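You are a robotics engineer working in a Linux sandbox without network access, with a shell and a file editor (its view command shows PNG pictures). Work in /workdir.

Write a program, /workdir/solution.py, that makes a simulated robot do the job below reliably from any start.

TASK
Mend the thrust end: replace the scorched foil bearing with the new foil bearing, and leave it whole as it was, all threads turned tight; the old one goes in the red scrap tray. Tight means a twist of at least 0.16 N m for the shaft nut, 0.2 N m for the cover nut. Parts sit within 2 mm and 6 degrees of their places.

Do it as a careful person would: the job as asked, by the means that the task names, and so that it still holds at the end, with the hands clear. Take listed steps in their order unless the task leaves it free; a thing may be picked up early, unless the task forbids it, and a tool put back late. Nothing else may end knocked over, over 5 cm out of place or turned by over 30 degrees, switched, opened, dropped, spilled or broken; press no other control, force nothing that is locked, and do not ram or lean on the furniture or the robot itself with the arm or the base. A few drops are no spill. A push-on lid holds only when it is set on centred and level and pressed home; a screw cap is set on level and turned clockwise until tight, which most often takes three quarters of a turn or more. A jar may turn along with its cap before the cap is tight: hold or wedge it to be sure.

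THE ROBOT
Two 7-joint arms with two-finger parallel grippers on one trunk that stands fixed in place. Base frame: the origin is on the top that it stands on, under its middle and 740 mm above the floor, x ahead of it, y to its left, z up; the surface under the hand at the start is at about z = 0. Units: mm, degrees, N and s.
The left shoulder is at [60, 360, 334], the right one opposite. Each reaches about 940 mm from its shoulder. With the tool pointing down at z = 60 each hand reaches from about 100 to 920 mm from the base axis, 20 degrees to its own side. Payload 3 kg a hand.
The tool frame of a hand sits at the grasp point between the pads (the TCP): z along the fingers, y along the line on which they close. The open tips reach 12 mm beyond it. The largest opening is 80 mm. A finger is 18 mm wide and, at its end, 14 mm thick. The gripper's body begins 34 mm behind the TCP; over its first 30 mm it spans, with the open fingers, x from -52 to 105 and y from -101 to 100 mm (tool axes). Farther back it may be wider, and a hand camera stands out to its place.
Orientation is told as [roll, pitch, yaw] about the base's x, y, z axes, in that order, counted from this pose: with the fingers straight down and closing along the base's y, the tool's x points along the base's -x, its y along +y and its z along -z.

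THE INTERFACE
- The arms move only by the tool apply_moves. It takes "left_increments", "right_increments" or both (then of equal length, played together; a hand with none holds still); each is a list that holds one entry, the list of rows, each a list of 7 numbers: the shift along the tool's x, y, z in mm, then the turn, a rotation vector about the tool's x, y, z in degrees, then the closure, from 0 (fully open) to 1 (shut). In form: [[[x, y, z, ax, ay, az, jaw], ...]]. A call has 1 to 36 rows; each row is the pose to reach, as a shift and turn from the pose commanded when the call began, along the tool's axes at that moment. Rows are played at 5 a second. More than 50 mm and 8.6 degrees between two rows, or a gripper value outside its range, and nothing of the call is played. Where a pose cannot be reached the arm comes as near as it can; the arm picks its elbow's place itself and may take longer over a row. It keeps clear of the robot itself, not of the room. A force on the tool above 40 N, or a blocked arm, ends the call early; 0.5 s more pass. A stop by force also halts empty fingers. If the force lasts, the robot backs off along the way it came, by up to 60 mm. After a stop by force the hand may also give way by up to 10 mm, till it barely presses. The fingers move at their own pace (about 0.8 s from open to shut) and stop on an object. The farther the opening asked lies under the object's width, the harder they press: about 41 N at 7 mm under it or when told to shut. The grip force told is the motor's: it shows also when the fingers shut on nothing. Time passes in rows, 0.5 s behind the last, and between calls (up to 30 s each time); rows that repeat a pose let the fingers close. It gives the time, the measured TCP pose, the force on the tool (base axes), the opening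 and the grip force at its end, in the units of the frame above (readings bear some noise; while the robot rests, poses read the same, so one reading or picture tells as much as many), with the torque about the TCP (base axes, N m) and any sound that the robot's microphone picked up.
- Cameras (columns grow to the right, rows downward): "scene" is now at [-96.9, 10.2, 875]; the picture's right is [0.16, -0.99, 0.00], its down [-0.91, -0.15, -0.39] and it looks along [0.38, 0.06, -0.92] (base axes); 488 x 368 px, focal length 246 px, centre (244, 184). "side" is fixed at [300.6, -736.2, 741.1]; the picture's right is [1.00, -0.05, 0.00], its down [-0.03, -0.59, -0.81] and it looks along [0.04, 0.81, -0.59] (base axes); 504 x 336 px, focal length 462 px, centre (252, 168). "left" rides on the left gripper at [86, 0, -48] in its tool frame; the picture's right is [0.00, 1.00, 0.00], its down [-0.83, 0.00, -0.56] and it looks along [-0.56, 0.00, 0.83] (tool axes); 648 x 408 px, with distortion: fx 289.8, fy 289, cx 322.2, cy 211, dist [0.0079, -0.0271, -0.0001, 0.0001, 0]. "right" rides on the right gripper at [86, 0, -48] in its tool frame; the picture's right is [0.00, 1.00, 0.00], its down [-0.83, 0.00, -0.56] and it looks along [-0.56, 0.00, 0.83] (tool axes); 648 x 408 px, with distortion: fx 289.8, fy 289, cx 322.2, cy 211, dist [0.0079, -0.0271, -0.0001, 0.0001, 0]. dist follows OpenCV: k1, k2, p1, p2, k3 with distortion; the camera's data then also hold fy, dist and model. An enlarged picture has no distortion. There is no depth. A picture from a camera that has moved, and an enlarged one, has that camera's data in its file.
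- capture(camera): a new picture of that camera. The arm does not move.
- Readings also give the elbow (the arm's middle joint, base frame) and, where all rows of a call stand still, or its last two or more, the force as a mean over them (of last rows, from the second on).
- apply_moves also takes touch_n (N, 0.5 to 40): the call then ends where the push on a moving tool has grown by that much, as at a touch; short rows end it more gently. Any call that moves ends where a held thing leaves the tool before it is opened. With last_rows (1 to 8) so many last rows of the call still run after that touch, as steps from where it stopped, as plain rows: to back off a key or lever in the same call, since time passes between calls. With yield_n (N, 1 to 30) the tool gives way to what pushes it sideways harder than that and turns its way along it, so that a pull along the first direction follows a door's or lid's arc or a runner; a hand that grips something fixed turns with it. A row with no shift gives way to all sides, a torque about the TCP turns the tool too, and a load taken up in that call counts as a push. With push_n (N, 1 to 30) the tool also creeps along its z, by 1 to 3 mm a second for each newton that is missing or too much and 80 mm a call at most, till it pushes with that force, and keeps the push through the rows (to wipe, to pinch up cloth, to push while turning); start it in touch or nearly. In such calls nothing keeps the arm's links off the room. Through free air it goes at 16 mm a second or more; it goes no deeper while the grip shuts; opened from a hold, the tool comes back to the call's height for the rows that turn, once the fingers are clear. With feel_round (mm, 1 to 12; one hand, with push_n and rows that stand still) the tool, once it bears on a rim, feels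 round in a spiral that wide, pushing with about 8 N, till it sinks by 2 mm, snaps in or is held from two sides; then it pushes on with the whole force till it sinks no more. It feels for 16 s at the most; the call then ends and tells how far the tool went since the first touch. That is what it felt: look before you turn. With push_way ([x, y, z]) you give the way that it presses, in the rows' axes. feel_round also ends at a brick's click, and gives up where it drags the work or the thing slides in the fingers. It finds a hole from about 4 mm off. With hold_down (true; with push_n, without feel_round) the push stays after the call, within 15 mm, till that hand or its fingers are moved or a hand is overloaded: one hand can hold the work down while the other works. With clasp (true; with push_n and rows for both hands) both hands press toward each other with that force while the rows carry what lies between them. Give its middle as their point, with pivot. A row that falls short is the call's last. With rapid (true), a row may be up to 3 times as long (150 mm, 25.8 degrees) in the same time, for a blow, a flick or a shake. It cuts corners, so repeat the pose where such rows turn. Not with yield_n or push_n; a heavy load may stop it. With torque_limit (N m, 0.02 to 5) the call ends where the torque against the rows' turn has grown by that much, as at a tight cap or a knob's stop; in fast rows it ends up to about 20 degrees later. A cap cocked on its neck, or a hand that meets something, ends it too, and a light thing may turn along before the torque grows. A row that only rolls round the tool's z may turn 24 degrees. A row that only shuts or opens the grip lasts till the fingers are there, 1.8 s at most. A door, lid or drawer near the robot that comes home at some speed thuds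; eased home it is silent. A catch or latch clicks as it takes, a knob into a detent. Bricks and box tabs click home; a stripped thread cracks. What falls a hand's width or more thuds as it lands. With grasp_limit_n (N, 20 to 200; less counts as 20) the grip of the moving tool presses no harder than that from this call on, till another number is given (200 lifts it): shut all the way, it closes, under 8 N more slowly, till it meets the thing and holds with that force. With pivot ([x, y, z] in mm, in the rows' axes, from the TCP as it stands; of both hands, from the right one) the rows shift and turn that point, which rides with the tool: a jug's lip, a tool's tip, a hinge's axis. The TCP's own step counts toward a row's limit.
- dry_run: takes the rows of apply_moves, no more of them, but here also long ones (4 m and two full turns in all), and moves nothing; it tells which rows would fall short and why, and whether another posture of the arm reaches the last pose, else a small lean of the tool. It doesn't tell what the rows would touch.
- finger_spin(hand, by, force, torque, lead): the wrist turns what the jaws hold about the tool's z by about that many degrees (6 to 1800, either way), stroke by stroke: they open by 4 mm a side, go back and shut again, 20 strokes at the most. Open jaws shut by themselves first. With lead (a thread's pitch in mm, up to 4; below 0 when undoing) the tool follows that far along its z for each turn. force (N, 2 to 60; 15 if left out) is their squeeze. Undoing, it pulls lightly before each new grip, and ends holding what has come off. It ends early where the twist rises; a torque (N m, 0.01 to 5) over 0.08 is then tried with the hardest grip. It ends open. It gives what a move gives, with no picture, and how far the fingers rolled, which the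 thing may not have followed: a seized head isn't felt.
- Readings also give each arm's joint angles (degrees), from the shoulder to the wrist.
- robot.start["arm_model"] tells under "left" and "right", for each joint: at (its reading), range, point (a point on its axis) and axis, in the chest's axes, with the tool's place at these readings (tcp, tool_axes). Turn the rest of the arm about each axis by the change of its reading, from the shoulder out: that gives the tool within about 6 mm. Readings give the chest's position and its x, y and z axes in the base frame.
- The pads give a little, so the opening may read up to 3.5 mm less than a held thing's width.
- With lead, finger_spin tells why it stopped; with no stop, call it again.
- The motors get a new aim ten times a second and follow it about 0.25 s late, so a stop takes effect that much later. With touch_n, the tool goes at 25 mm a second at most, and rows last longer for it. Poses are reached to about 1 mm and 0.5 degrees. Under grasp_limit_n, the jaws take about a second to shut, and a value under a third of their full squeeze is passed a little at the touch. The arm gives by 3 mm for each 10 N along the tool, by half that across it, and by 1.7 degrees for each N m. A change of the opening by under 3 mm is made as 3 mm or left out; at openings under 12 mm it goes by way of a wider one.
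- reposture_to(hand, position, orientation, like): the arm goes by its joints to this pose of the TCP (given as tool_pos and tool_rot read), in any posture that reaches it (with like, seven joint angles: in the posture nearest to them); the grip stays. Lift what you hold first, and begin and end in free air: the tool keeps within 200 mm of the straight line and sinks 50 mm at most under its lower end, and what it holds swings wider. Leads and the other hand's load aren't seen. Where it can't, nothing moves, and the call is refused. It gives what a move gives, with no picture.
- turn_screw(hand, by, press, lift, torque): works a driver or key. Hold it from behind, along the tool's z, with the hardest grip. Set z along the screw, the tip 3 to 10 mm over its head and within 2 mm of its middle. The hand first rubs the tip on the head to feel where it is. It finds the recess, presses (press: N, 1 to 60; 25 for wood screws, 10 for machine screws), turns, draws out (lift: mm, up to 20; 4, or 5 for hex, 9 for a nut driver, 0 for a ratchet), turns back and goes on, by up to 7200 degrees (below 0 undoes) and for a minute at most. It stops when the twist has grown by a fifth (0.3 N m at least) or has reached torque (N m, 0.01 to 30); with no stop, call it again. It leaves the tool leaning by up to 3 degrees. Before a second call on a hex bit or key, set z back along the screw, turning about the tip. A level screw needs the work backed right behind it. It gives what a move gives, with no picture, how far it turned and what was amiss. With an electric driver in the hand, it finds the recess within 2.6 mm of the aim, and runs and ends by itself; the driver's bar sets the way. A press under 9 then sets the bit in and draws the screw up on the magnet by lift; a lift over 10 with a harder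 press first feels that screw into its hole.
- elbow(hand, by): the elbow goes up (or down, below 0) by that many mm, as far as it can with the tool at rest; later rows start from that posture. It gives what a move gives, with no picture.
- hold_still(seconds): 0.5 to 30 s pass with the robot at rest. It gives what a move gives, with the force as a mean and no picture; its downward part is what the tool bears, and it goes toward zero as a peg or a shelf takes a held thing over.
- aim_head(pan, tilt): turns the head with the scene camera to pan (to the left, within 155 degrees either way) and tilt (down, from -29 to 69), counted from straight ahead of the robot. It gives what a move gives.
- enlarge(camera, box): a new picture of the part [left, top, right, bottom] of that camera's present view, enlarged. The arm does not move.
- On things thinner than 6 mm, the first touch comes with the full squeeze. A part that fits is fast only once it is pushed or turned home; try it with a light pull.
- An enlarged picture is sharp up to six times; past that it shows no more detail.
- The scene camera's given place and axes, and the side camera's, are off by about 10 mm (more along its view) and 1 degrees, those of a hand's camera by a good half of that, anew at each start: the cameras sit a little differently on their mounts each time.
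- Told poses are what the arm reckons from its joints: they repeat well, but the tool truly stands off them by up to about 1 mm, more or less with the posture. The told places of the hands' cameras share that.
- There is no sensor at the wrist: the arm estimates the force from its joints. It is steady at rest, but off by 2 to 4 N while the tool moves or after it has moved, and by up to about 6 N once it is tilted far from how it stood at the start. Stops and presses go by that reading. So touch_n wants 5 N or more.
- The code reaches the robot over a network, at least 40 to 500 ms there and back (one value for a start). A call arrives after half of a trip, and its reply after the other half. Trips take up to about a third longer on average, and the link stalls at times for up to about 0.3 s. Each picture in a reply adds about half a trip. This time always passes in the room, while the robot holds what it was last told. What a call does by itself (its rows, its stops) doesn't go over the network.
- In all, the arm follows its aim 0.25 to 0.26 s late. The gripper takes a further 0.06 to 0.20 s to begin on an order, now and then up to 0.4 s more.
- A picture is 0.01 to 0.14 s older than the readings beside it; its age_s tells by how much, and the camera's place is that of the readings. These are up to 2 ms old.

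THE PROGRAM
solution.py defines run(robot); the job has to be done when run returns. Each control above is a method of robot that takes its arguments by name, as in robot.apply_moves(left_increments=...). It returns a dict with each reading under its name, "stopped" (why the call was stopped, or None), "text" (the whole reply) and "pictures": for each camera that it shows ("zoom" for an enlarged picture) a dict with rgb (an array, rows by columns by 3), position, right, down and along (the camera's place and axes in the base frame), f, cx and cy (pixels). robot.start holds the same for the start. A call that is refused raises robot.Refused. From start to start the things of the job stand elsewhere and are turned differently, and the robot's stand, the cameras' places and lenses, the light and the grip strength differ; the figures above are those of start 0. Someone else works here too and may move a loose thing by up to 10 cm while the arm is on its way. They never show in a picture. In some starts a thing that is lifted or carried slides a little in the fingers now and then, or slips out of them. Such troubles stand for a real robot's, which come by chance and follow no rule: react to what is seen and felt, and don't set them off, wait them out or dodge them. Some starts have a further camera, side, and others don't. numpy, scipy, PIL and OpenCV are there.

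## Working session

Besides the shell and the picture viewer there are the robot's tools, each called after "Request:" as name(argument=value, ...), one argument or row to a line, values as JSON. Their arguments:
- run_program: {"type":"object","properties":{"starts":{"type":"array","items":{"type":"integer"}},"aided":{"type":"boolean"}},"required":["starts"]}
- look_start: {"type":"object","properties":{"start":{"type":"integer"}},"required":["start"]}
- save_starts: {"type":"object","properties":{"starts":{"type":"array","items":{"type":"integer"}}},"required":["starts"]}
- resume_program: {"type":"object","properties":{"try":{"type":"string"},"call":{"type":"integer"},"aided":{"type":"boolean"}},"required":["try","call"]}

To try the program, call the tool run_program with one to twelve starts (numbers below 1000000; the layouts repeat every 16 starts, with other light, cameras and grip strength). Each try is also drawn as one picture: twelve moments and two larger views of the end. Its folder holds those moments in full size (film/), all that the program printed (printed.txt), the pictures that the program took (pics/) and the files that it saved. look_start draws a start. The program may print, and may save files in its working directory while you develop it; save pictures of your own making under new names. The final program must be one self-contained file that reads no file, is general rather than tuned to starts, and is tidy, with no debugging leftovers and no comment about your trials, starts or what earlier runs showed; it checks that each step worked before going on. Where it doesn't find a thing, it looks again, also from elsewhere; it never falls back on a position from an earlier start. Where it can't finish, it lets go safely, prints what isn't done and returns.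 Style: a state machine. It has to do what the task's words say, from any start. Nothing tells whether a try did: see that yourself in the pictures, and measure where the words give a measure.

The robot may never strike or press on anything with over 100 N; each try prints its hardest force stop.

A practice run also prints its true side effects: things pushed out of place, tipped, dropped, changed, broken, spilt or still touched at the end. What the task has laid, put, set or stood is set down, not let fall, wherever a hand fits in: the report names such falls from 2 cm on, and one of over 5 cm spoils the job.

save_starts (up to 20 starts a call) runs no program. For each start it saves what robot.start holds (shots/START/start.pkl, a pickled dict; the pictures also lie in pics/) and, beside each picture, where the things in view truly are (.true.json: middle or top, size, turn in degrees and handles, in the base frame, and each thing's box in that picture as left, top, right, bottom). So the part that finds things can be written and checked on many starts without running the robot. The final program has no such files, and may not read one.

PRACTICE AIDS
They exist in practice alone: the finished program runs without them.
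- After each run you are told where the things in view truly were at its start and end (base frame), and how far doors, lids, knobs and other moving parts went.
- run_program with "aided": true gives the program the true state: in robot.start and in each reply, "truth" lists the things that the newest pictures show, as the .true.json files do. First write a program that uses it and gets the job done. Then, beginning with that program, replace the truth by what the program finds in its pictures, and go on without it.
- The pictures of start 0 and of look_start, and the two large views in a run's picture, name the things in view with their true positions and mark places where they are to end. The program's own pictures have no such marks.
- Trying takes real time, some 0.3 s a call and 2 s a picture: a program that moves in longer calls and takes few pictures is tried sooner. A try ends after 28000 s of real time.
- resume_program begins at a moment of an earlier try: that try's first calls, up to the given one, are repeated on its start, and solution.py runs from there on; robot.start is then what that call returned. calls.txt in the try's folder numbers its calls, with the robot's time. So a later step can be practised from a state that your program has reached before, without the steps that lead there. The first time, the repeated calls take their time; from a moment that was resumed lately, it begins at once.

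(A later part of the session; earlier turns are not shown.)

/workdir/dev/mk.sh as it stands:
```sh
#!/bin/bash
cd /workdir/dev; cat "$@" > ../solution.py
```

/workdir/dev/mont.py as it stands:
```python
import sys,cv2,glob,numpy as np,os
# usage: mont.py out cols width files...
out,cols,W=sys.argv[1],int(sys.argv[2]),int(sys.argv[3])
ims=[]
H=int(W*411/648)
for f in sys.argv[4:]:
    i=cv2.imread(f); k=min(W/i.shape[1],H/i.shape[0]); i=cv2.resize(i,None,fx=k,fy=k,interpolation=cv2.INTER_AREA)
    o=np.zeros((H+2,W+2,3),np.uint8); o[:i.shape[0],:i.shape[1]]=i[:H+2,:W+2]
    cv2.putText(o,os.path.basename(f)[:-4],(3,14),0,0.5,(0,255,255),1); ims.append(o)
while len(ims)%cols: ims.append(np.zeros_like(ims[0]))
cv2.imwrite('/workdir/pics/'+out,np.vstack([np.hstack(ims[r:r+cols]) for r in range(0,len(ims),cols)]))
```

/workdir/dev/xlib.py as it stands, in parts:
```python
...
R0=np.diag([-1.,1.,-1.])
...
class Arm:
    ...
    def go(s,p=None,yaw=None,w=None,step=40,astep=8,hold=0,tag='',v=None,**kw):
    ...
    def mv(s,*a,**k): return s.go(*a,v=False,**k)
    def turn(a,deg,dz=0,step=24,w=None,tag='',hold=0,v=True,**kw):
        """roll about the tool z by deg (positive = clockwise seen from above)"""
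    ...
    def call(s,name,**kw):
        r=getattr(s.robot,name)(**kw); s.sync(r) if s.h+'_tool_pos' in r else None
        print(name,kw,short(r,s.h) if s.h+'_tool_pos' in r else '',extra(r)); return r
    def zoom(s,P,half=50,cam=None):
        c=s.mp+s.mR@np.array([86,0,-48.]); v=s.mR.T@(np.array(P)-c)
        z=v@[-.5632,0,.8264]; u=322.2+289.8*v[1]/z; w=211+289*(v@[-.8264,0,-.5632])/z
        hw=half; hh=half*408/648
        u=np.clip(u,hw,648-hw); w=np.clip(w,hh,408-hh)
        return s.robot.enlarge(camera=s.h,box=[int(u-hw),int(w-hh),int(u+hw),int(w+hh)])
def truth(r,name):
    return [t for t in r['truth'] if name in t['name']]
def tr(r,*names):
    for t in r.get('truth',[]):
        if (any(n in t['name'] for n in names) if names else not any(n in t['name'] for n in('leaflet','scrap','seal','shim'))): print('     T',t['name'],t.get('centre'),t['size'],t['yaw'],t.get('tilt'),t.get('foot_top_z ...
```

Request:
resume_program(
  try="005_start0",
  call=26,
  aided=true,
)

```text
start 0: the program ran to its end; ended at 333 s after 77 calls; force stops 0; side effects: none; picture: runs/007_start0/film.png
truly, at the start (base frame, mm): new foil bearing middle [301.0, -140.0, 15.0], turned 56.0 degrees; thrust cover middle [260.0, -30.0, 110.0], turned -90.0 degrees; cover nut middle [260.0, 23.0, 135.0], turned -90.0 degrees; cover nut middle [260.0, -83.0, 135.0], turned -90.0 degrees; thrust scrap top [205.0, 213.0, 4.0], turned -76.0 degrees; leaflet middle [552.0, 11.0, 133.0], turned -92.0 degrees
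truly, at the end (base frame, mm): new foil bearing middle [301.0, -140.0, 15.0], turned 56.0 degrees; thrust runner middle [260.0, -30.0, 94.0], turned -90.0 degrees; thrust cover middle [379.0, -349.0, 40.0], turned -90.0 degrees; shaft nut middle [260.0, -30.0, 112.0], turned -90.0 degrees; cover nut middle [329.0, -231.0, 8.0], turned -7.0 degrees; cover nut middle [380.0, -200.0, 8.0], turned -43.0 degrees; scorched foil bearing middle [260.0, -30.0, 69.0], turned -90.0 degrees; thrust scrap top [205.0, 213.0, 4.0], turned -76.0 degrees; red scrap tray middle [205.0, 213.0, 18.0], turned -76.0 degrees; leaflet middle [552.0, 11.0, 133.0], turned -92.0 degrees; size fifty lip seal middle [75.0, -230.0, 5.0], turned -79.0 degrees
, -231.0, 8.0] [26.0, 26.0, 15.0] -7.0 0 [0.0, 15.0]
     T cover nut [380.0, -200.0, 8.0] [26.0, 26.0, 15.0] -43.0 0 [0.0, 15.0]
     T new foil bearing [301.0, -140.0, 15.0] [50.0, 50.0, 30.0] 56.0 0 [0.0, 30.0]
     T thrust cover [260.0, -30.0, 110.0] [132.0, 70.0, 80.0] -90.0 0 [70.0, 150.0]
     T cover nut [329.0, -231.0, 8.0] [26.0, 26.0, 15.0] -7.0 0 [0.0, 15.0]
     T cover nut [380.0, -200.0, 8.0] [26.0, 26.0, 15.0] -43.0 0 [0.0, 15.0]
 go [260. -30. 143.] t=312.3 p=[260.2 -29.5 143.8] r=[-0.1 -0.3 89.8] F=[0.7 0.6 0.1] Tz=0.0 w=50.3 g=0.1 
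 go [260. -30. 143.] t=313.5 p=[260.1 -29.5 143.8] r=[-0.1 -0.3 89.8] F=[0.2 0.6 0.9] Tz=0.01 w=25.8 g=41.3 
 go [260. -30. 148.] t=315.0 p=[260.0 -30.1 147.8] r=[-0.1 -0.3 89.8] F=[1.1 0.6 -2.4] Tz=-0.04 w=25.8 g=41.0 
 go [260. -30. 180.] t=317.6 p=[259.6 -29.8 181.2] r=[-0.1 -0.3 89.8] F=[0.6 1.0 -1.7] Tz=-0.12 w=25.8 g=40.8 
     T thrust cover [260.0, -30.0, 148.0] [132.0, 70.0, 80.0] -90.0 0 [108.0, 188.0]
 go [260. -30. 250.] t=319.9 p=[259.7 -30.0 251.1] r=[-0.1 -0.3 89.8] F=[0.9 1.7 -1.4] Tz=0.0 w=25.8 g=40.9 
     T new foil bearing [301.0, -140.0, 15.0] [50.0, 50.0, 30.0] 56.0 0 [0.0, 30.0]
     T thrust runner [260.0, -30.0, 94.0] [54.0, 54.0, 20.0] -90.0 0 [84.0, 104.0]
     T thrust cover [260.0, -30.0, 217.0] [132.0, 70.0, 80.0] -90.0 0 [177.0, 257.0]
     T cover nut [329.0, -231.0, 8.0] [26.0, 26.0, 15.0] -7.0 0 [0.0, 15.0]
     T cover nut [380.0, -200.0, 8.0] [26.0, 26.0, 15.0] -43.0 0 [0.0, 15.0]
     T scorched foil bearing [260.0, -30.0, 69.0] [50.0, 50.0, 30.0] -90.0 0 [54.0, 84.0]
 go [ 380. -350.   60.] t=325.8 p=[379.1 -350.3 73.9] r=[-0.1 -0.2 89.8] F=[0.6 0.4 -2.5] Tz=0.04 w=25.8 g=40.9 ["stopped in row 6 (right hand): the force on the tool changed by as much as was asked; the commanded pose now lies on the row's line, as far along as t"]
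     T thrust cover [379.0, -351.0, 41.0] [132.0, 70.0, 80.0] -90.0 0 [0.0, 81.0]
     T new foil bearing [301.0, -140.0, 15.0] [50.0, 50.0, 30.0] 56.0 0 [0.0, 30.0]
     T thrust runner [260.0, -30.0, 94.0] [54.0, 54.0, 20.0] -90.0 0 [84.0, 104.0]
     T thrust cover [379.0, -349.0, 40.0] [132.0, 70.0, 80.0] -90.0 0 [0.0, 80.0]
     T shaft nut [260.0, -30.0, 112.0] [26.0, 26.0, 15.0] -90.0 0 [104.0, 119.0]
     T cover nut [329.0, -231.0, 8.0] [26.0, 26.0, 15.0] -7.0 0 [0.0, 15.0]
     T cover nut [380.0, -200.0, 8.0] [26.0, 26.0, 15.0] -43.0 0 [0.0, 15.0]
     T scorched foil bearing [260.0, -30.0, 69.0] [50.0, 50.0, 30.0] -90.0 0 [54.0, 84.0]
```

```bash
cd /workdir; head -32 runs/007_start0/printed.txt;  python3 dev/mont.py a.png 3 648 $(ls runs/007_start0/pics/*.png | grep -v 000_ | tail -9)
```

```text
 go [ 380. -200.    8.] t=209.5 p=[380.4 -199.0 15.4] r=[0.1 0.1 60.4] F=[2.0 1.6 0.2] Tz=0.13 w=24.8 g=24.8 ["stopped in row 6 (right hand): the force on the tool changed by as much as was asked; the commanded pose now lies on the row's line, as far along as t"]
     T cover nut [260.0, 23.0, 135.0] [26.0, 26.0, 15.0] -90.0 0 [128.0, 143.0]
     T cover nut [380.0, -200.0, 8.0] [26.0, 26.0, 15.0] -43.0 0 [0.0, 15.0]
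 go [ 380.4 -199.    15.4] t=210.5 p=[380.5 -199.0 15.1] r=[0.1 0.0 60.4] F=[1.1 1.0 0.1] Tz=0.12 w=39.8 g=0.0 
     T cover nut [260.0, 23.0, 135.0] [26.0, 26.0, 15.0] -90.0 0 [128.0, 143.0]
     T cover nut [380.0, -200.0, 8.0] [26.0, 26.0, 15.0] -43.0 0 [0.0, 15.0]
 turn 37.0 t=216.6 p=[260.5 23.2 199.6] r=[0.0 -0.1 -57.8] F=[1.8 -0.3 -0.7] Tz=0.07 w=35.0 g=0.1 q7 107.0 
 go [260.   23.  142.5] t=219.1 p=[261.0 22.8 142.2] r=[0.0 -0.1 -57.4] F=[0.1 0.5 1.8] Tz=0.02 w=35.0 g=0.0 
 go [260.   23.  142.5] t=220.2 p=[260.6 22.5 142.3] r=[-0.1 -0.1 -57.3] F=[-2.1 -0.5 1.7] Tz=0.05 w=24.8 g=40.9 
 turn -305 t=223.5 p=[259.5 22.3 142.9] r=[-0.1 -0.1 -112.0] F=[-3.2 -7.0 4.6] Tz=-0.05 w=24.8 g=40.8 q7 -188.7 
([260.0, 23.0, 136.0], -145.0)
 go [260.    23.   143.35] t=229.4 p=[259.9 23.4 143.0] r=[-0.1 -0.2 -57.4] F=[-2.0 -0.7 0.1] Tz=-0.01 w=25.5 g=19.4 
 turn -305 t=232.6 p=[259.9 23.3 143.7] r=[0.0 0.1 -112.0] F=[-2.5 -2.6 0.7] Tz=0.07 w=25.5 g=19.4 q7 -189.1 
([260.0, 23.0, 137.0], 161.0)
 turn -305 t=241.9 p=[259.8 22.6 144.1] r=[0.1 0.2 -111.8] F=[-2.2 3.6 0.1] Tz=-0.05 w=25.2 g=18.9 q7 -189.1 
([260.0, 23.0, 138.0], 102.0)
 turn -305 t=250.5 p=[259.7 22.8 145.8] r=[0.0 0.2 -111.7] F=[-2.0 -1.9 4.1] Tz=-0.09 w=25.2 g=18.0 q7 -189.0 
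([260.0, 23.0, 139.0], 47.0)
 turn -305 t=260.2 p=[260.0 22.9 146.2] r=[0.0 0.1 -111.9] F=[-4.8 -2.6 4.1] Tz=0.01 w=25.2 g=19.4 q7 -188.5 
([260.0, 23.0, 140.0], -9.0)
 turn -305 t=269.3 p=[259.9 23.0 147.2] r=[0.0 0.0 -111.9] F=[-4.1 -2.3 2.0] Tz=0.01 w=25.5 g=19.1 q7 -188.1 
([260.0, 23.0, 141.0], -63.0)
pull go [260.    23.   152.58] t=270.2 p=[259.9 22.9 147.3] r=[0.0 0.1 -111.7] F=[-0.2 1.4 -0.5] Tz=0.07 w=25.5 g=19.5 ["stopped in row 2 (right hand): the force on the tool changed by as much as was asked; the commanded pose now lies on the row's line, as far along as t"]
 turn -305 t=280.1 p=[259.8 22.8 147.7] r=[-0.1 0.1 -111.8] F=[-0.8 3.8 -2.1] Tz=-0.02 w=25.2 g=18.7 q7 -187.6 
([260.0, 23.0, 141.0], -123.0)
pull go [260.    23.   153.43] t=281.1 p=[259.8 22.7 148.2] r=[-0.1 0.0 -111.7] F=[-4.7 -5.0 5.5] Tz=-0.05 w=25.2 g=18.7 ["stopped in row 3 (right hand): the force on the tool changed by as much as was asked; the commanded pose now lies on the row's line, as far along as t"]
 turn -305 t=291.0 p=[260.4 23.1 148.4] r=[-0.1 0.0 -112.0] F=[-1.3 -0.4 0.3] Tz=-0.08 w=25.2 g=18.3 q7 -188.0 
([260.0, 23.0, 142.0], -178.0)
pull go [260.    23.   154.28] t=292.2 p=[260.6 23.2 153.8] r=[-0.1 0.0 -112.1] F=[-2.7 -1.4 -0.8] Tz=-0.18 w=25.2 g=17.9 
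 go [260.    23.   179.28] t=293.9 p=[261.5 23.9 179.5] r=[0.0 -0.1 -112.5] F=[0.3 1.0 0.3] Tz=-0.13 w=25.2 g=17.7 
 turn 188.3 t=297.1 p=[261.0 23.9 219.7] r=[-0.2 0.2 60.1] F=[1.2 0.9 -1.0] Tz=-0.03 w=25.2 g=17.6 q7 9.6 
 go [ 330. -230.    8.] t=304.6 p=[329.3 -231.0 13.1] r=[-0.2 0.2 59.6] F=[1.1 1.1 -0.5] Tz=0.07 w=25.2 g=18.3 ["stopped in row 6 (right hand): the force on the tool changed by as much as was asked; the commanded pose now lies on the row's line, as far along as t"]
```

View /workdir/pics/a.png

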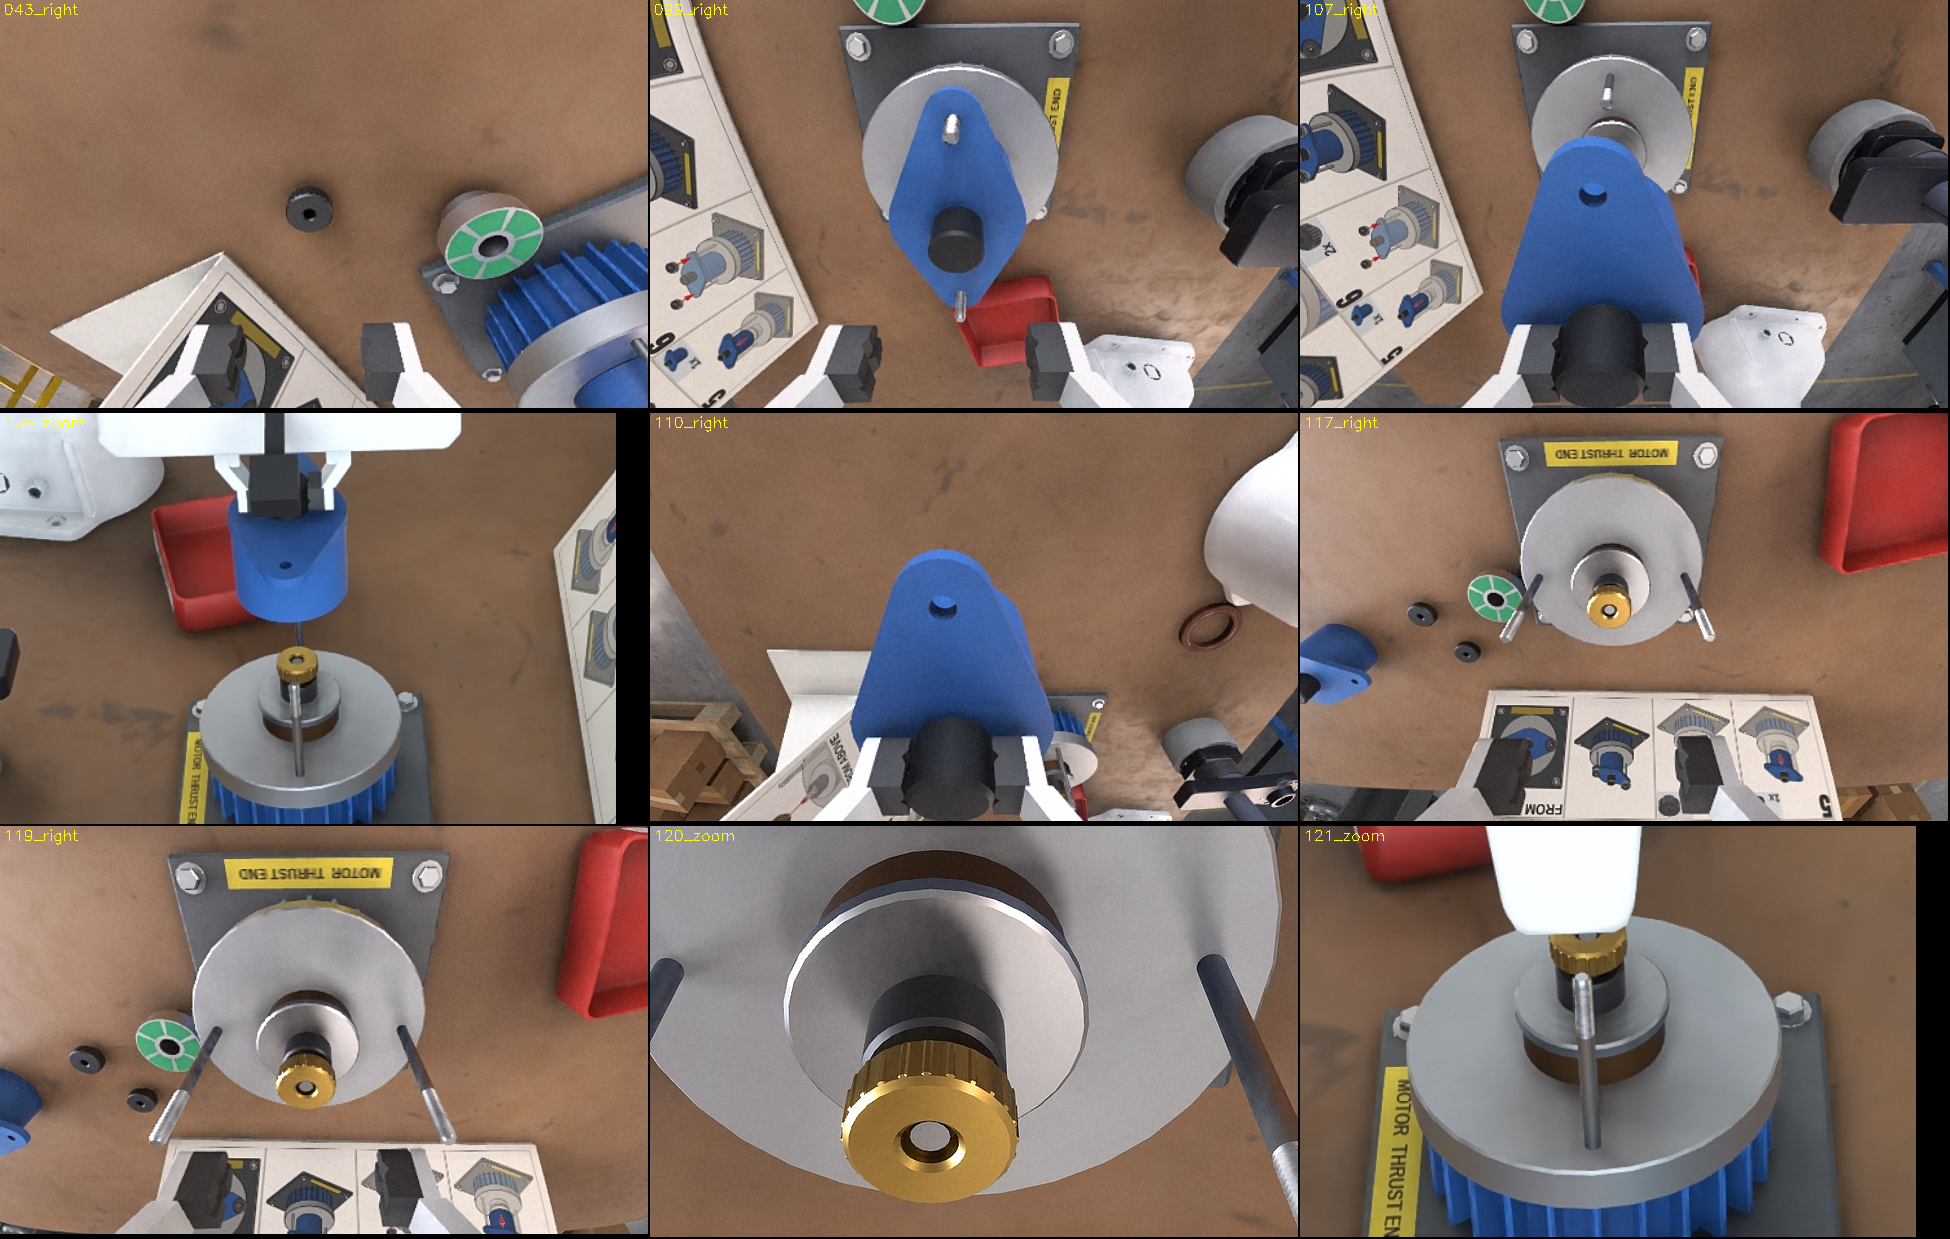

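```bash
cd /workdir/dev; cat > e4.py <<'E'
def run(robot):
    a=Arm(robot,'right'); l=Arm(robot,'left')
    a.mv([420,-250,480],0,w=34); l.mv([420,300,480],0)
    a.call('reposture_to',hand='right',position=[420,-80,480],orientation=[90,0,0])
    # left camera looks along -y at the right hand, from the tool axis of the right hand
    al=np.array([0,-1.,0]); dn=np.array([1.,0,0]); rt=np.cross(dn,al)
    C=np.array([[0,1,0],[-.8264,0,-.5632],[-.5632,0,.8264]]).T
    for cam,al,dn in (([420,230,480],[0,-1.,0],[1.,0,0]),([420,-130,730],[0,0,-1.],[0,-1.,0])):
        al=np.array(al);dn=np.array(dn);rt=np.cross(dn,al)
        R=np.array([rt,dn,al]).T@C.T
        p=np.array(cam)-R@[86,0,-48.]
        try:
            l.call('reposture_to',hand='left',position=list(map(float,p)),orientation=list(map(float,Rot.from_matrix(R@R0).as_euler('xyz',degrees=True))))
        except robot.Refused as e: print(e); continue
        robot.capture(camera='left'); r=robot.enlarge(camera='left',box=[170,110,470,310]); print({k:v for k,v in r['pictures']['zoom'].items() if k!='rgb'})
    robot.capture(camera='scene'); robot.capture(camera='side')
E
./mk.sh xlib.py e4.py
```

```text
(no output)
```

Request:
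run_program(
  starts=[0],
  aided=true,
)

```text
start 0: the program ran to its end; ended at 8 s after 9 calls; force stops 0; side effects: none; picture: runs/008_start0/film.png
truly, at the start (base frame, mm): new foil bearing middle [301.0, -140.0, 15.0], turned 56.0 degrees; thrust cover middle [260.0, -30.0, 110.0], turned -90.0 degrees; cover nut middle [260.0, 23.0, 135.0], turned -90.0 degrees; cover nut middle [260.0, -83.0, 135.0], turned -90.0 degrees; thrust scrap top [205.0, 213.0, 4.0], turned -76.0 degrees; leaflet middle [552.0, 11.0, 133.0], turned -92.0 degrees
truly, at the end (base frame, mm): new foil bearing middle [301.0, -140.0, 15.0], turned 56.0 degrees; thrust cover middle [260.0, -30.0, 110.0], turned -90.0 degrees; cover nut middle [260.0, 23.0, 135.0], turned -90.0 degrees; cover nut middle [260.0, -83.0, 135.0], turned -90.0 degrees; thrust scrap top [205.0, 213.0, 4.0], turned -76.0 degrees; leaflet middle [552.0, 11.0, 133.0], turned -92.0 degrees
reposture_to {'hand': 'right', 'position': [420, -80, 480], 'orientation': [90, 0, 0]} t=5.5 p=[420.2 -79.6 479.7] r=[90.0 -0.1 0.2] F=[0.4 0.3 0.5] Tz=0.32 w=33.7 g=0.0 
reposture_to {'hand': 'left', 'position': [464.0368, 141.8976, 480.0], 'orientation': [-90.0, 0.0, -34.27482775379134]} t=8.0 p=[464.0 142.2 480.2] r=[-89.9 -0.2 -34.4] F=[2.3 -0.4 0.5] Tz=-0.35 w=79.9 g=0.1 
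{'position': array([419.9, 229.6, 480.4]), 'right': array([-0., -0., -1.]), 'down': array([ 1.,  0., -0.]), 'along': array([ 0., -1.,  0.]), 'f': 592.6, 'cx': 328.6, 'cy': 207.2, 'age_s': 0.045}
it found no way there; nothing moved
```

```bash
cd /workdir;  python3 dev/mont.py a.png 3 648 $(ls runs/008_start0/pics/*.png | grep -v 000_ | tail -9)
```

```text
(no output)
```

View /workdir/pics/a.png

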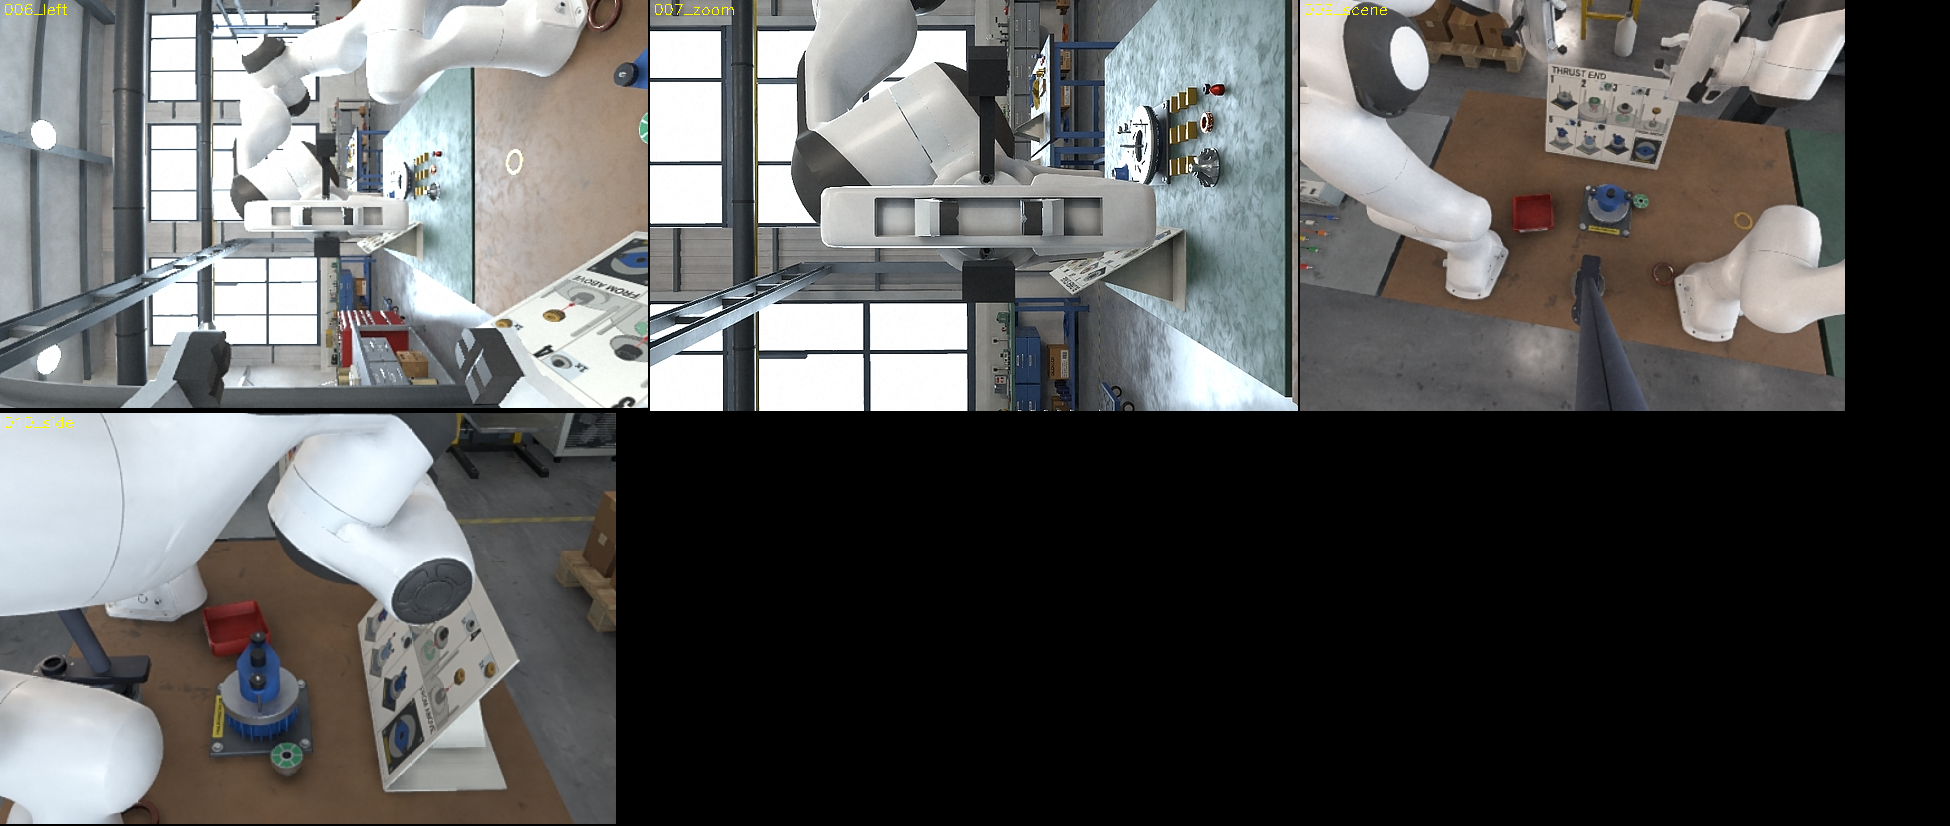

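```bash
cd /workdir/dev; tail -1 ../runs/007_start0/calls.txt; cat > e5.py <<'E'
def run(robot):
    a=Arm(robot,'right')
    C=np.array([260,-30,0.])
    def Z(z): return C+[0,0,z]
    a.mv(Z(165),w=34)
    a.turn(107-a.q[6])
    a.mv(Z(135));  r=a.go(Z(118.5),touch_n=8,step=4)
    robot.enlarge(camera='side',box=[170,170,260,240])
    span=305
    for i in range(14):
        a.go(w=0,grasp_limit_n=40 if i==0 else 20,v=i<2)
        r=a.turn(-span,dz=-span/360); print([ (t['centre'],t['yaw']) for t in truth(r,'shaft nut')+truth(r,'runner')])
        if i>=2:
            p=a.p.copy()
            r=a.mv(p+[0,0,5],touch_n=7,step=2,tag='pull')
            if not r['stopped']: break
            a.mv(p)
        a.mv(w=34)
        r=a.turn(span,v=False)
    a.go(a.p+[0,0,25],step=5)
    a.mv(Z(175))
    a.turn(a.yaw-53)
    r=robot.capture(camera='right'); a.zoom(Z(100),110); a.zoom(a.p,70); tr(r,'shaft')
    a.mv([560,-330,200],0)
    a.mv([560,-330,30])
    r=a.go([560,-330,8],touch_n=6,step=4); tr(r,'shaft nut')
    r=a.mv(w=40,hold=1)
    a.mv([560,-330,200])
    a.mv(Z(200),53,w=40)
    a.mv(Z(150)); r=a.go(Z(102.5),touch_n=8,step=5)
    r=robot.capture(camera='right'); robot.enlarge(camera='side',box=[170,170,260,240])
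    a.go(w=0,grasp_limit_n=30)
    r=a.go(Z(130),step=4,touch_n=15)
    a.mv(Z(190)); r=robot.capture(camera='right'); a.zoom(Z(100),90); a.zoom(a.p,110); tr(r,'runner')
    a.mv([560,-430,200],0)
    a.mv([560,-430,35])
    r=a.go([560,-430,10],touch_n=6,step=4); tr(r,'runner')
    r=a.mv(w=40,hold=1)
    a.mv([560,-430,80]); r=robot.capture(camera='right');
    a.mv([560,-430,200])
    a.mv(Z(200),53,w=62)
    a.mv(Z(150)); r=robot.capture(camera='right'); a.zoom(Z(95),90); r=a.go(Z(84),touch_n=8,step=5)
    r=robot.capture(camera='right'); robot.enlarge(camera='side',box=[170,170,260,240])
    a.go(w=0,grasp_limit_n=30)
    r=a.go(Z(95),step=2,touch_n=20); tr(r,'scorched')
    r=a.go(Z(130),step=4,touch_n=20); tr(r,'scorched')
    a.mv(Z(200)); r=robot.capture(camera='right'); a.zoom(Z(90),70); a.zoom(a.p,110); tr(r,'scorched')
    robot.enlarge(camera='side',box=[170,170,260,240])
    a.mv([205,213,200],90); r=robot.capture(camera='right')
    a.mv([205,213,50]); r=a.go([205,213,25],touch_n=6,step=4); tr(r,'scorched')
    a.mv(w=60); a.mv([205,213,200]); r=robot.capture(camera='right')
    a.mv(Z(200),53); r=robot.capture(camera='right'); a.zoom(Z(90),70)
E
./mk.sh xlib.py e5.py
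```

```text
103 332.7 s enlarge
```

Request:
resume_program(
  try="007_start0",
  call=103,
  aided=true,
)

```text
start 0: the program ran to its end; ended at 484 s after 100 calls; force stops 0; side effects: none; picture: runs/009_start0/film.png
truly, at the start (base frame, mm): new foil bearing middle [301.0, -140.0, 15.0], turned 56.0 degrees; thrust cover middle [260.0, -30.0, 110.0], turned -90.0 degrees; cover nut middle [260.0, 23.0, 135.0], turned -90.0 degrees; cover nut middle [260.0, -83.0, 135.0], turned -90.0 degrees; thrust scrap top [205.0, 213.0, 4.0], turned -76.0 degrees; leaflet middle [552.0, 11.0, 133.0], turned -92.0 degrees
truly, at the end (base frame, mm): new foil bearing middle [301.0, -140.0, 15.0], turned 56.0 degrees; thrust cover middle [379.0, -349.0, 40.0], turned -90.0 degrees; shaft nut middle [559.0, -332.0, 8.0], turned -32.0 degrees; cover nut middle [329.0, -231.0, 8.0], turned -7.0 degrees; cover nut middle [380.0, -200.0, 8.0], turned -43.0 degrees; scorched foil bearing middle [260.0, -30.0, 72.0], turned -83.0 degrees; thrust scrap top [205.0, 213.0, 4.0], turned -76.0 degrees; red scrap tray middle [205.0, 213.0, 18.0], turned -76.0 degrees; leaflet middle [574.0, 6.0, 133.0], turned -86.0 degrees; size fifty lip seal middle [75.0, -230.0, 5.0], turned -79.0 degrees
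] r=[0.0 -0.1 -0.2] F=[1.2 -0.4 -0.4] Tz=-0.01 w=25.2 g=18.8 ['the right forearm leant on something, up to 7 N', "stopped in row 6 (right hand): the force on the tool changed by as much as was asked; the commanded pose now lies on the row's line, as far along as t"]
     T shaft nut [559.0, -332.0, 8.0] [26.0, 26.0, 15.0] -32.0 0 [0.0, 15.0]
 go [260.  -30.  102.5] t=439.9 p=[260.1 -29.7 102.2] r=[0.0 -0.2 52.8] F=[-0.7 0.0 3.8] Tz=0.03 w=40.1 g=0.0 
 go [260.  -30.  102.5] t=441.9 p=[260.0 -29.7 102.2] r=[0.0 -0.2 52.8] F=[0.6 0.7 0.1] Tz=0.09 w=23.5 g=24.2 
 go [260. -30. 130.] t=443.9 p=[260.0 -30.7 129.2] r=[0.0 -0.1 52.8] F=[0.0 0.2 -4.6] Tz=-0.13 w=23.5 g=23.7 
     T thrust runner [260.0, -31.0, 181.0] [54.0, 54.0, 20.0] -90.0 0 [171.0, 191.0]
 go [ 560. -430.  200.] t=448.3 p=[545.6 -412.8 198.0] r=[-0.1 0.0 2.3] F=[1.1 0.3 -0.1] Tz=-0.07 w=0.0 g=0.0 ['heard: thud', 'stopped in row 13 (right hand): the held thing left the tool; the commanded pose is now the measured one']
 go [ 560. -430.   10.] t=452.1 p=[560.0 -429.7 12.3] r=[0.0 -0.1 2.3] F=[0.0 0.9 1.9] Tz=0.01 w=0.0 g=32.0 ["stopped in row 7 (right hand): the force on the tool changed by as much as was asked; the commanded pose now lies on the row's line, as far along as t"]
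     T thrust runner [449.0, -355.0, 10.0] [54.0, 54.0, 20.0] -146.0 0 [0.0, 20.0]
 go [260. -30.  84.] t=463.1 p=[260.5 -30.3 84.0] r=[0.0 0.0 53.0] F=[-0.2 -0.5 0.0] Tz=0.04 w=61.9 g=0.0 
 go [260. -30.  84.] t=465.2 p=[260.2 -30.1 84.1] r=[0.0 0.0 53.0] F=[-0.5 0.0 -0.3] Tz=0.03 w=49.6 g=24.7 
 go [260. -30.  95.] t=467.2 p=[259.6 -30.8 89.2] r=[0.0 0.0 53.1] F=[-1.4 -2.8 2.3] Tz=-0.05 w=49.6 g=24.6 ["stopped in row 6 (right hand): the force on the tool changed by as much as was asked; the commanded pose now lies on the row's line, as far along as t"]
     T scorched foil bearing [260.0, -30.0, 71.0] [50.0, 50.0, 30.0] -83.0 0 [56.0, 86.0]
 go [260. -30. 130.] t=468.7 p=[261.0 -29.6 109.3] r=[0.0 -0.3 53.0] F=[3.2 1.6 1.1] Tz=-0.2 w=38.4 g=0.0 ['stopped in row 6 (right hand): the held thing left the tool; the commanded pose is now the measured one']
     T scorched foil bearing [260.0, -30.0, 72.0] [50.0, 50.0, 30.0] -83.0 0 [56.0, 87.0]
     T scorched foil bearing [260.0, -30.0, 72.0] [50.0, 50.0, 30.0] -83.0 0 [56.0, 87.0]
 go [205. 213.  25.] t=478.3 p=[205.5 212.4 25.3] r=[-0.1 0.0 89.9] F=[2.3 -0.1 0.7] Tz=0.06 w=0.0 g=29.8 
     T scorched foil bearing [260.0, -30.0, 72.0] [50.0, 50.0, 30.0] -83.0 0 [56.0, 87.0]
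```

```bash
cd /workdir; head -24 runs/009_start0/printed.txt | cut -c1-200;  python3 dev/mont.py a.png 4 486 $(ls runs/009_start0/pics/*.png | grep -v 000_ | tail -20)
```

```text
 turn 93.5 t=335.4 p=[259.7 -30.2 164.6] r=[-0.2 0.1 -94.0] F=[0.7 1.5 1.0] Tz=-0.03 w=34.0 g=0.0 q7 103.9 
 go [260.  -30.  118.5] t=337.7 p=[259.9 -30.1 117.9] r=[-0.2 0.1 -93.6] F=[1.3 0.1 0.9] Tz=-0.12 w=34.0 g=0.1 
 go [260.  -30.  118.5] t=338.9 p=[259.8 -30.1 118.0] r=[-0.2 0.1 -93.6] F=[1.2 0.1 0.8] Tz=-0.12 w=25.2 g=40.6 
 turn -305 t=342.2 p=[259.9 -29.9 119.4] r=[0.0 0.0 -148.3] F=[0.8 -1.2 0.3] Tz=0.05 w=25.2 g=40.9 q7 -179.4 
[([260.0, -30.0, 113.0], -144.0), ([260.0, -30.0, 94.0], -90.0)]
 go [260.   -30.   119.35] t=347.5 p=[260.1 -29.7 119.6] r=[0.0 0.0 -93.4] F=[1.9 0.1 0.0] Tz=-0.05 w=25.2 g=20.5 
 turn -305 t=350.7 p=[260.5 -29.8 120.5] r=[0.0 -0.1 -148.4] F=[-0.6 1.2 1.8] Tz=0.01 w=25.2 g=19.3 q7 -180.8 
[([260.0, -30.0, 114.0], 158.0), ([260.0, -30.0, 94.0], -90.0)]
 turn -305 t=359.8 p=[260.1 -29.7 120.8] r=[0.0 -0.1 -148.2] F=[-0.8 1.2 0.6] Tz=-0.14 w=25.2 g=19.7 q7 -182.0 
[([260.0, -30.0, 115.0], 103.0), ([260.0, -30.0, 94.0], -90.0)]
pull go [260.   -30.   126.04] t=360.8 p=[260.1 -29.7 120.8] r=[0.0 -0.1 -148.4] F=[0.5 1.0 -0.4] Tz=-0.13 w=25.2 g=19.4 ["stopped in row 2 (right hand): the force on the tool changed by as much as wa
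 turn -305 t=370.9 p=[259.7 -29.8 121.7] r=[-0.1 -0.1 -148.4] F=[0.7 -0.1 1.7] Tz=-0.16 w=25.2 g=19.1 q7 -182.6 
[([260.0, -30.0, 116.0], 45.0), ([260.0, -30.0, 94.0], -90.0)]
pull go [260.   -30.   126.89] t=371.9 p=[259.7 -29.8 121.7] r=[0.0 -0.1 -148.5] F=[0.9 -0.7 1.0] Tz=-0.11 w=25.2 g=18.7 ["stopped in row 2 (right hand): the force on the tool changed by as much as wa
 turn -305 t=381.8 p=[259.6 -30.0 122.8] r=[0.0 -0.1 -148.1] F=[2.1 0.5 0.3] Tz=-0.02 w=25.5 g=19.5 q7 -183.7 
[([260.0, -30.0, 117.0], -9.0), ([260.0, -30.0, 94.0], -90.0)]
pull go [260.   -30.   127.74] t=382.8 p=[259.6 -30.0 122.8] r=[0.0 -0.2 -148.4] F=[1.9 -0.1 -0.1] Tz=-0.03 w=25.5 g=19.6 ["stopped in row 2 (right hand): the force on the tool changed by as much as w
 turn -305 t=393.5 p=[259.8 -29.9 123.6] r=[-0.1 0.4 -148.2] F=[0.2 3.7 -0.7] Tz=-0.05 w=25.2 g=18.2 q7 -184.0 
[([260.0, -30.0, 118.0], -69.0), ([260.0, -30.0, 94.0], -90.0)]
pull go [260.   -30.   128.58] t=394.5 p=[259.7 -30.0 124.5] r=[-0.1 0.4 -147.8] F=[-2.3 -2.0 3.4] Tz=-0.09 w=25.2 g=19.0 ["stopped in row 2 (right hand): the force on the tool changed by as much as w
 turn -305 t=405.4 p=[260.1 -29.8 122.6] r=[-0.1 -0.3 -148.0] F=[-2.3 5.1 1.2] Tz=-0.13 w=25.2 g=18.7 q7 -184.8 
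[([260.0, -30.0, 119.0], -124.0), ([260.0, -30.0, 94.0], -90.0)]
pull go [260.   -30.   129.43] t=406.4 p=[260.1 -29.8 122.7] r=[-0.1 -0.4 -148.2] F=[1.1 2.1 1.5] Tz=-0.09 w=25.2 g=17.7 ["stopped in row 2 (right hand): the force on the tool changed by as much as wa
 turn -305 t=416.6 p=[259.9 -30.5 124.9] r=[-0.1 0.1 -148.1] F=[-2.9 2.5 0.4] Tz=-0.09 w=25.2 g=18.9 q7 -185.5 
```

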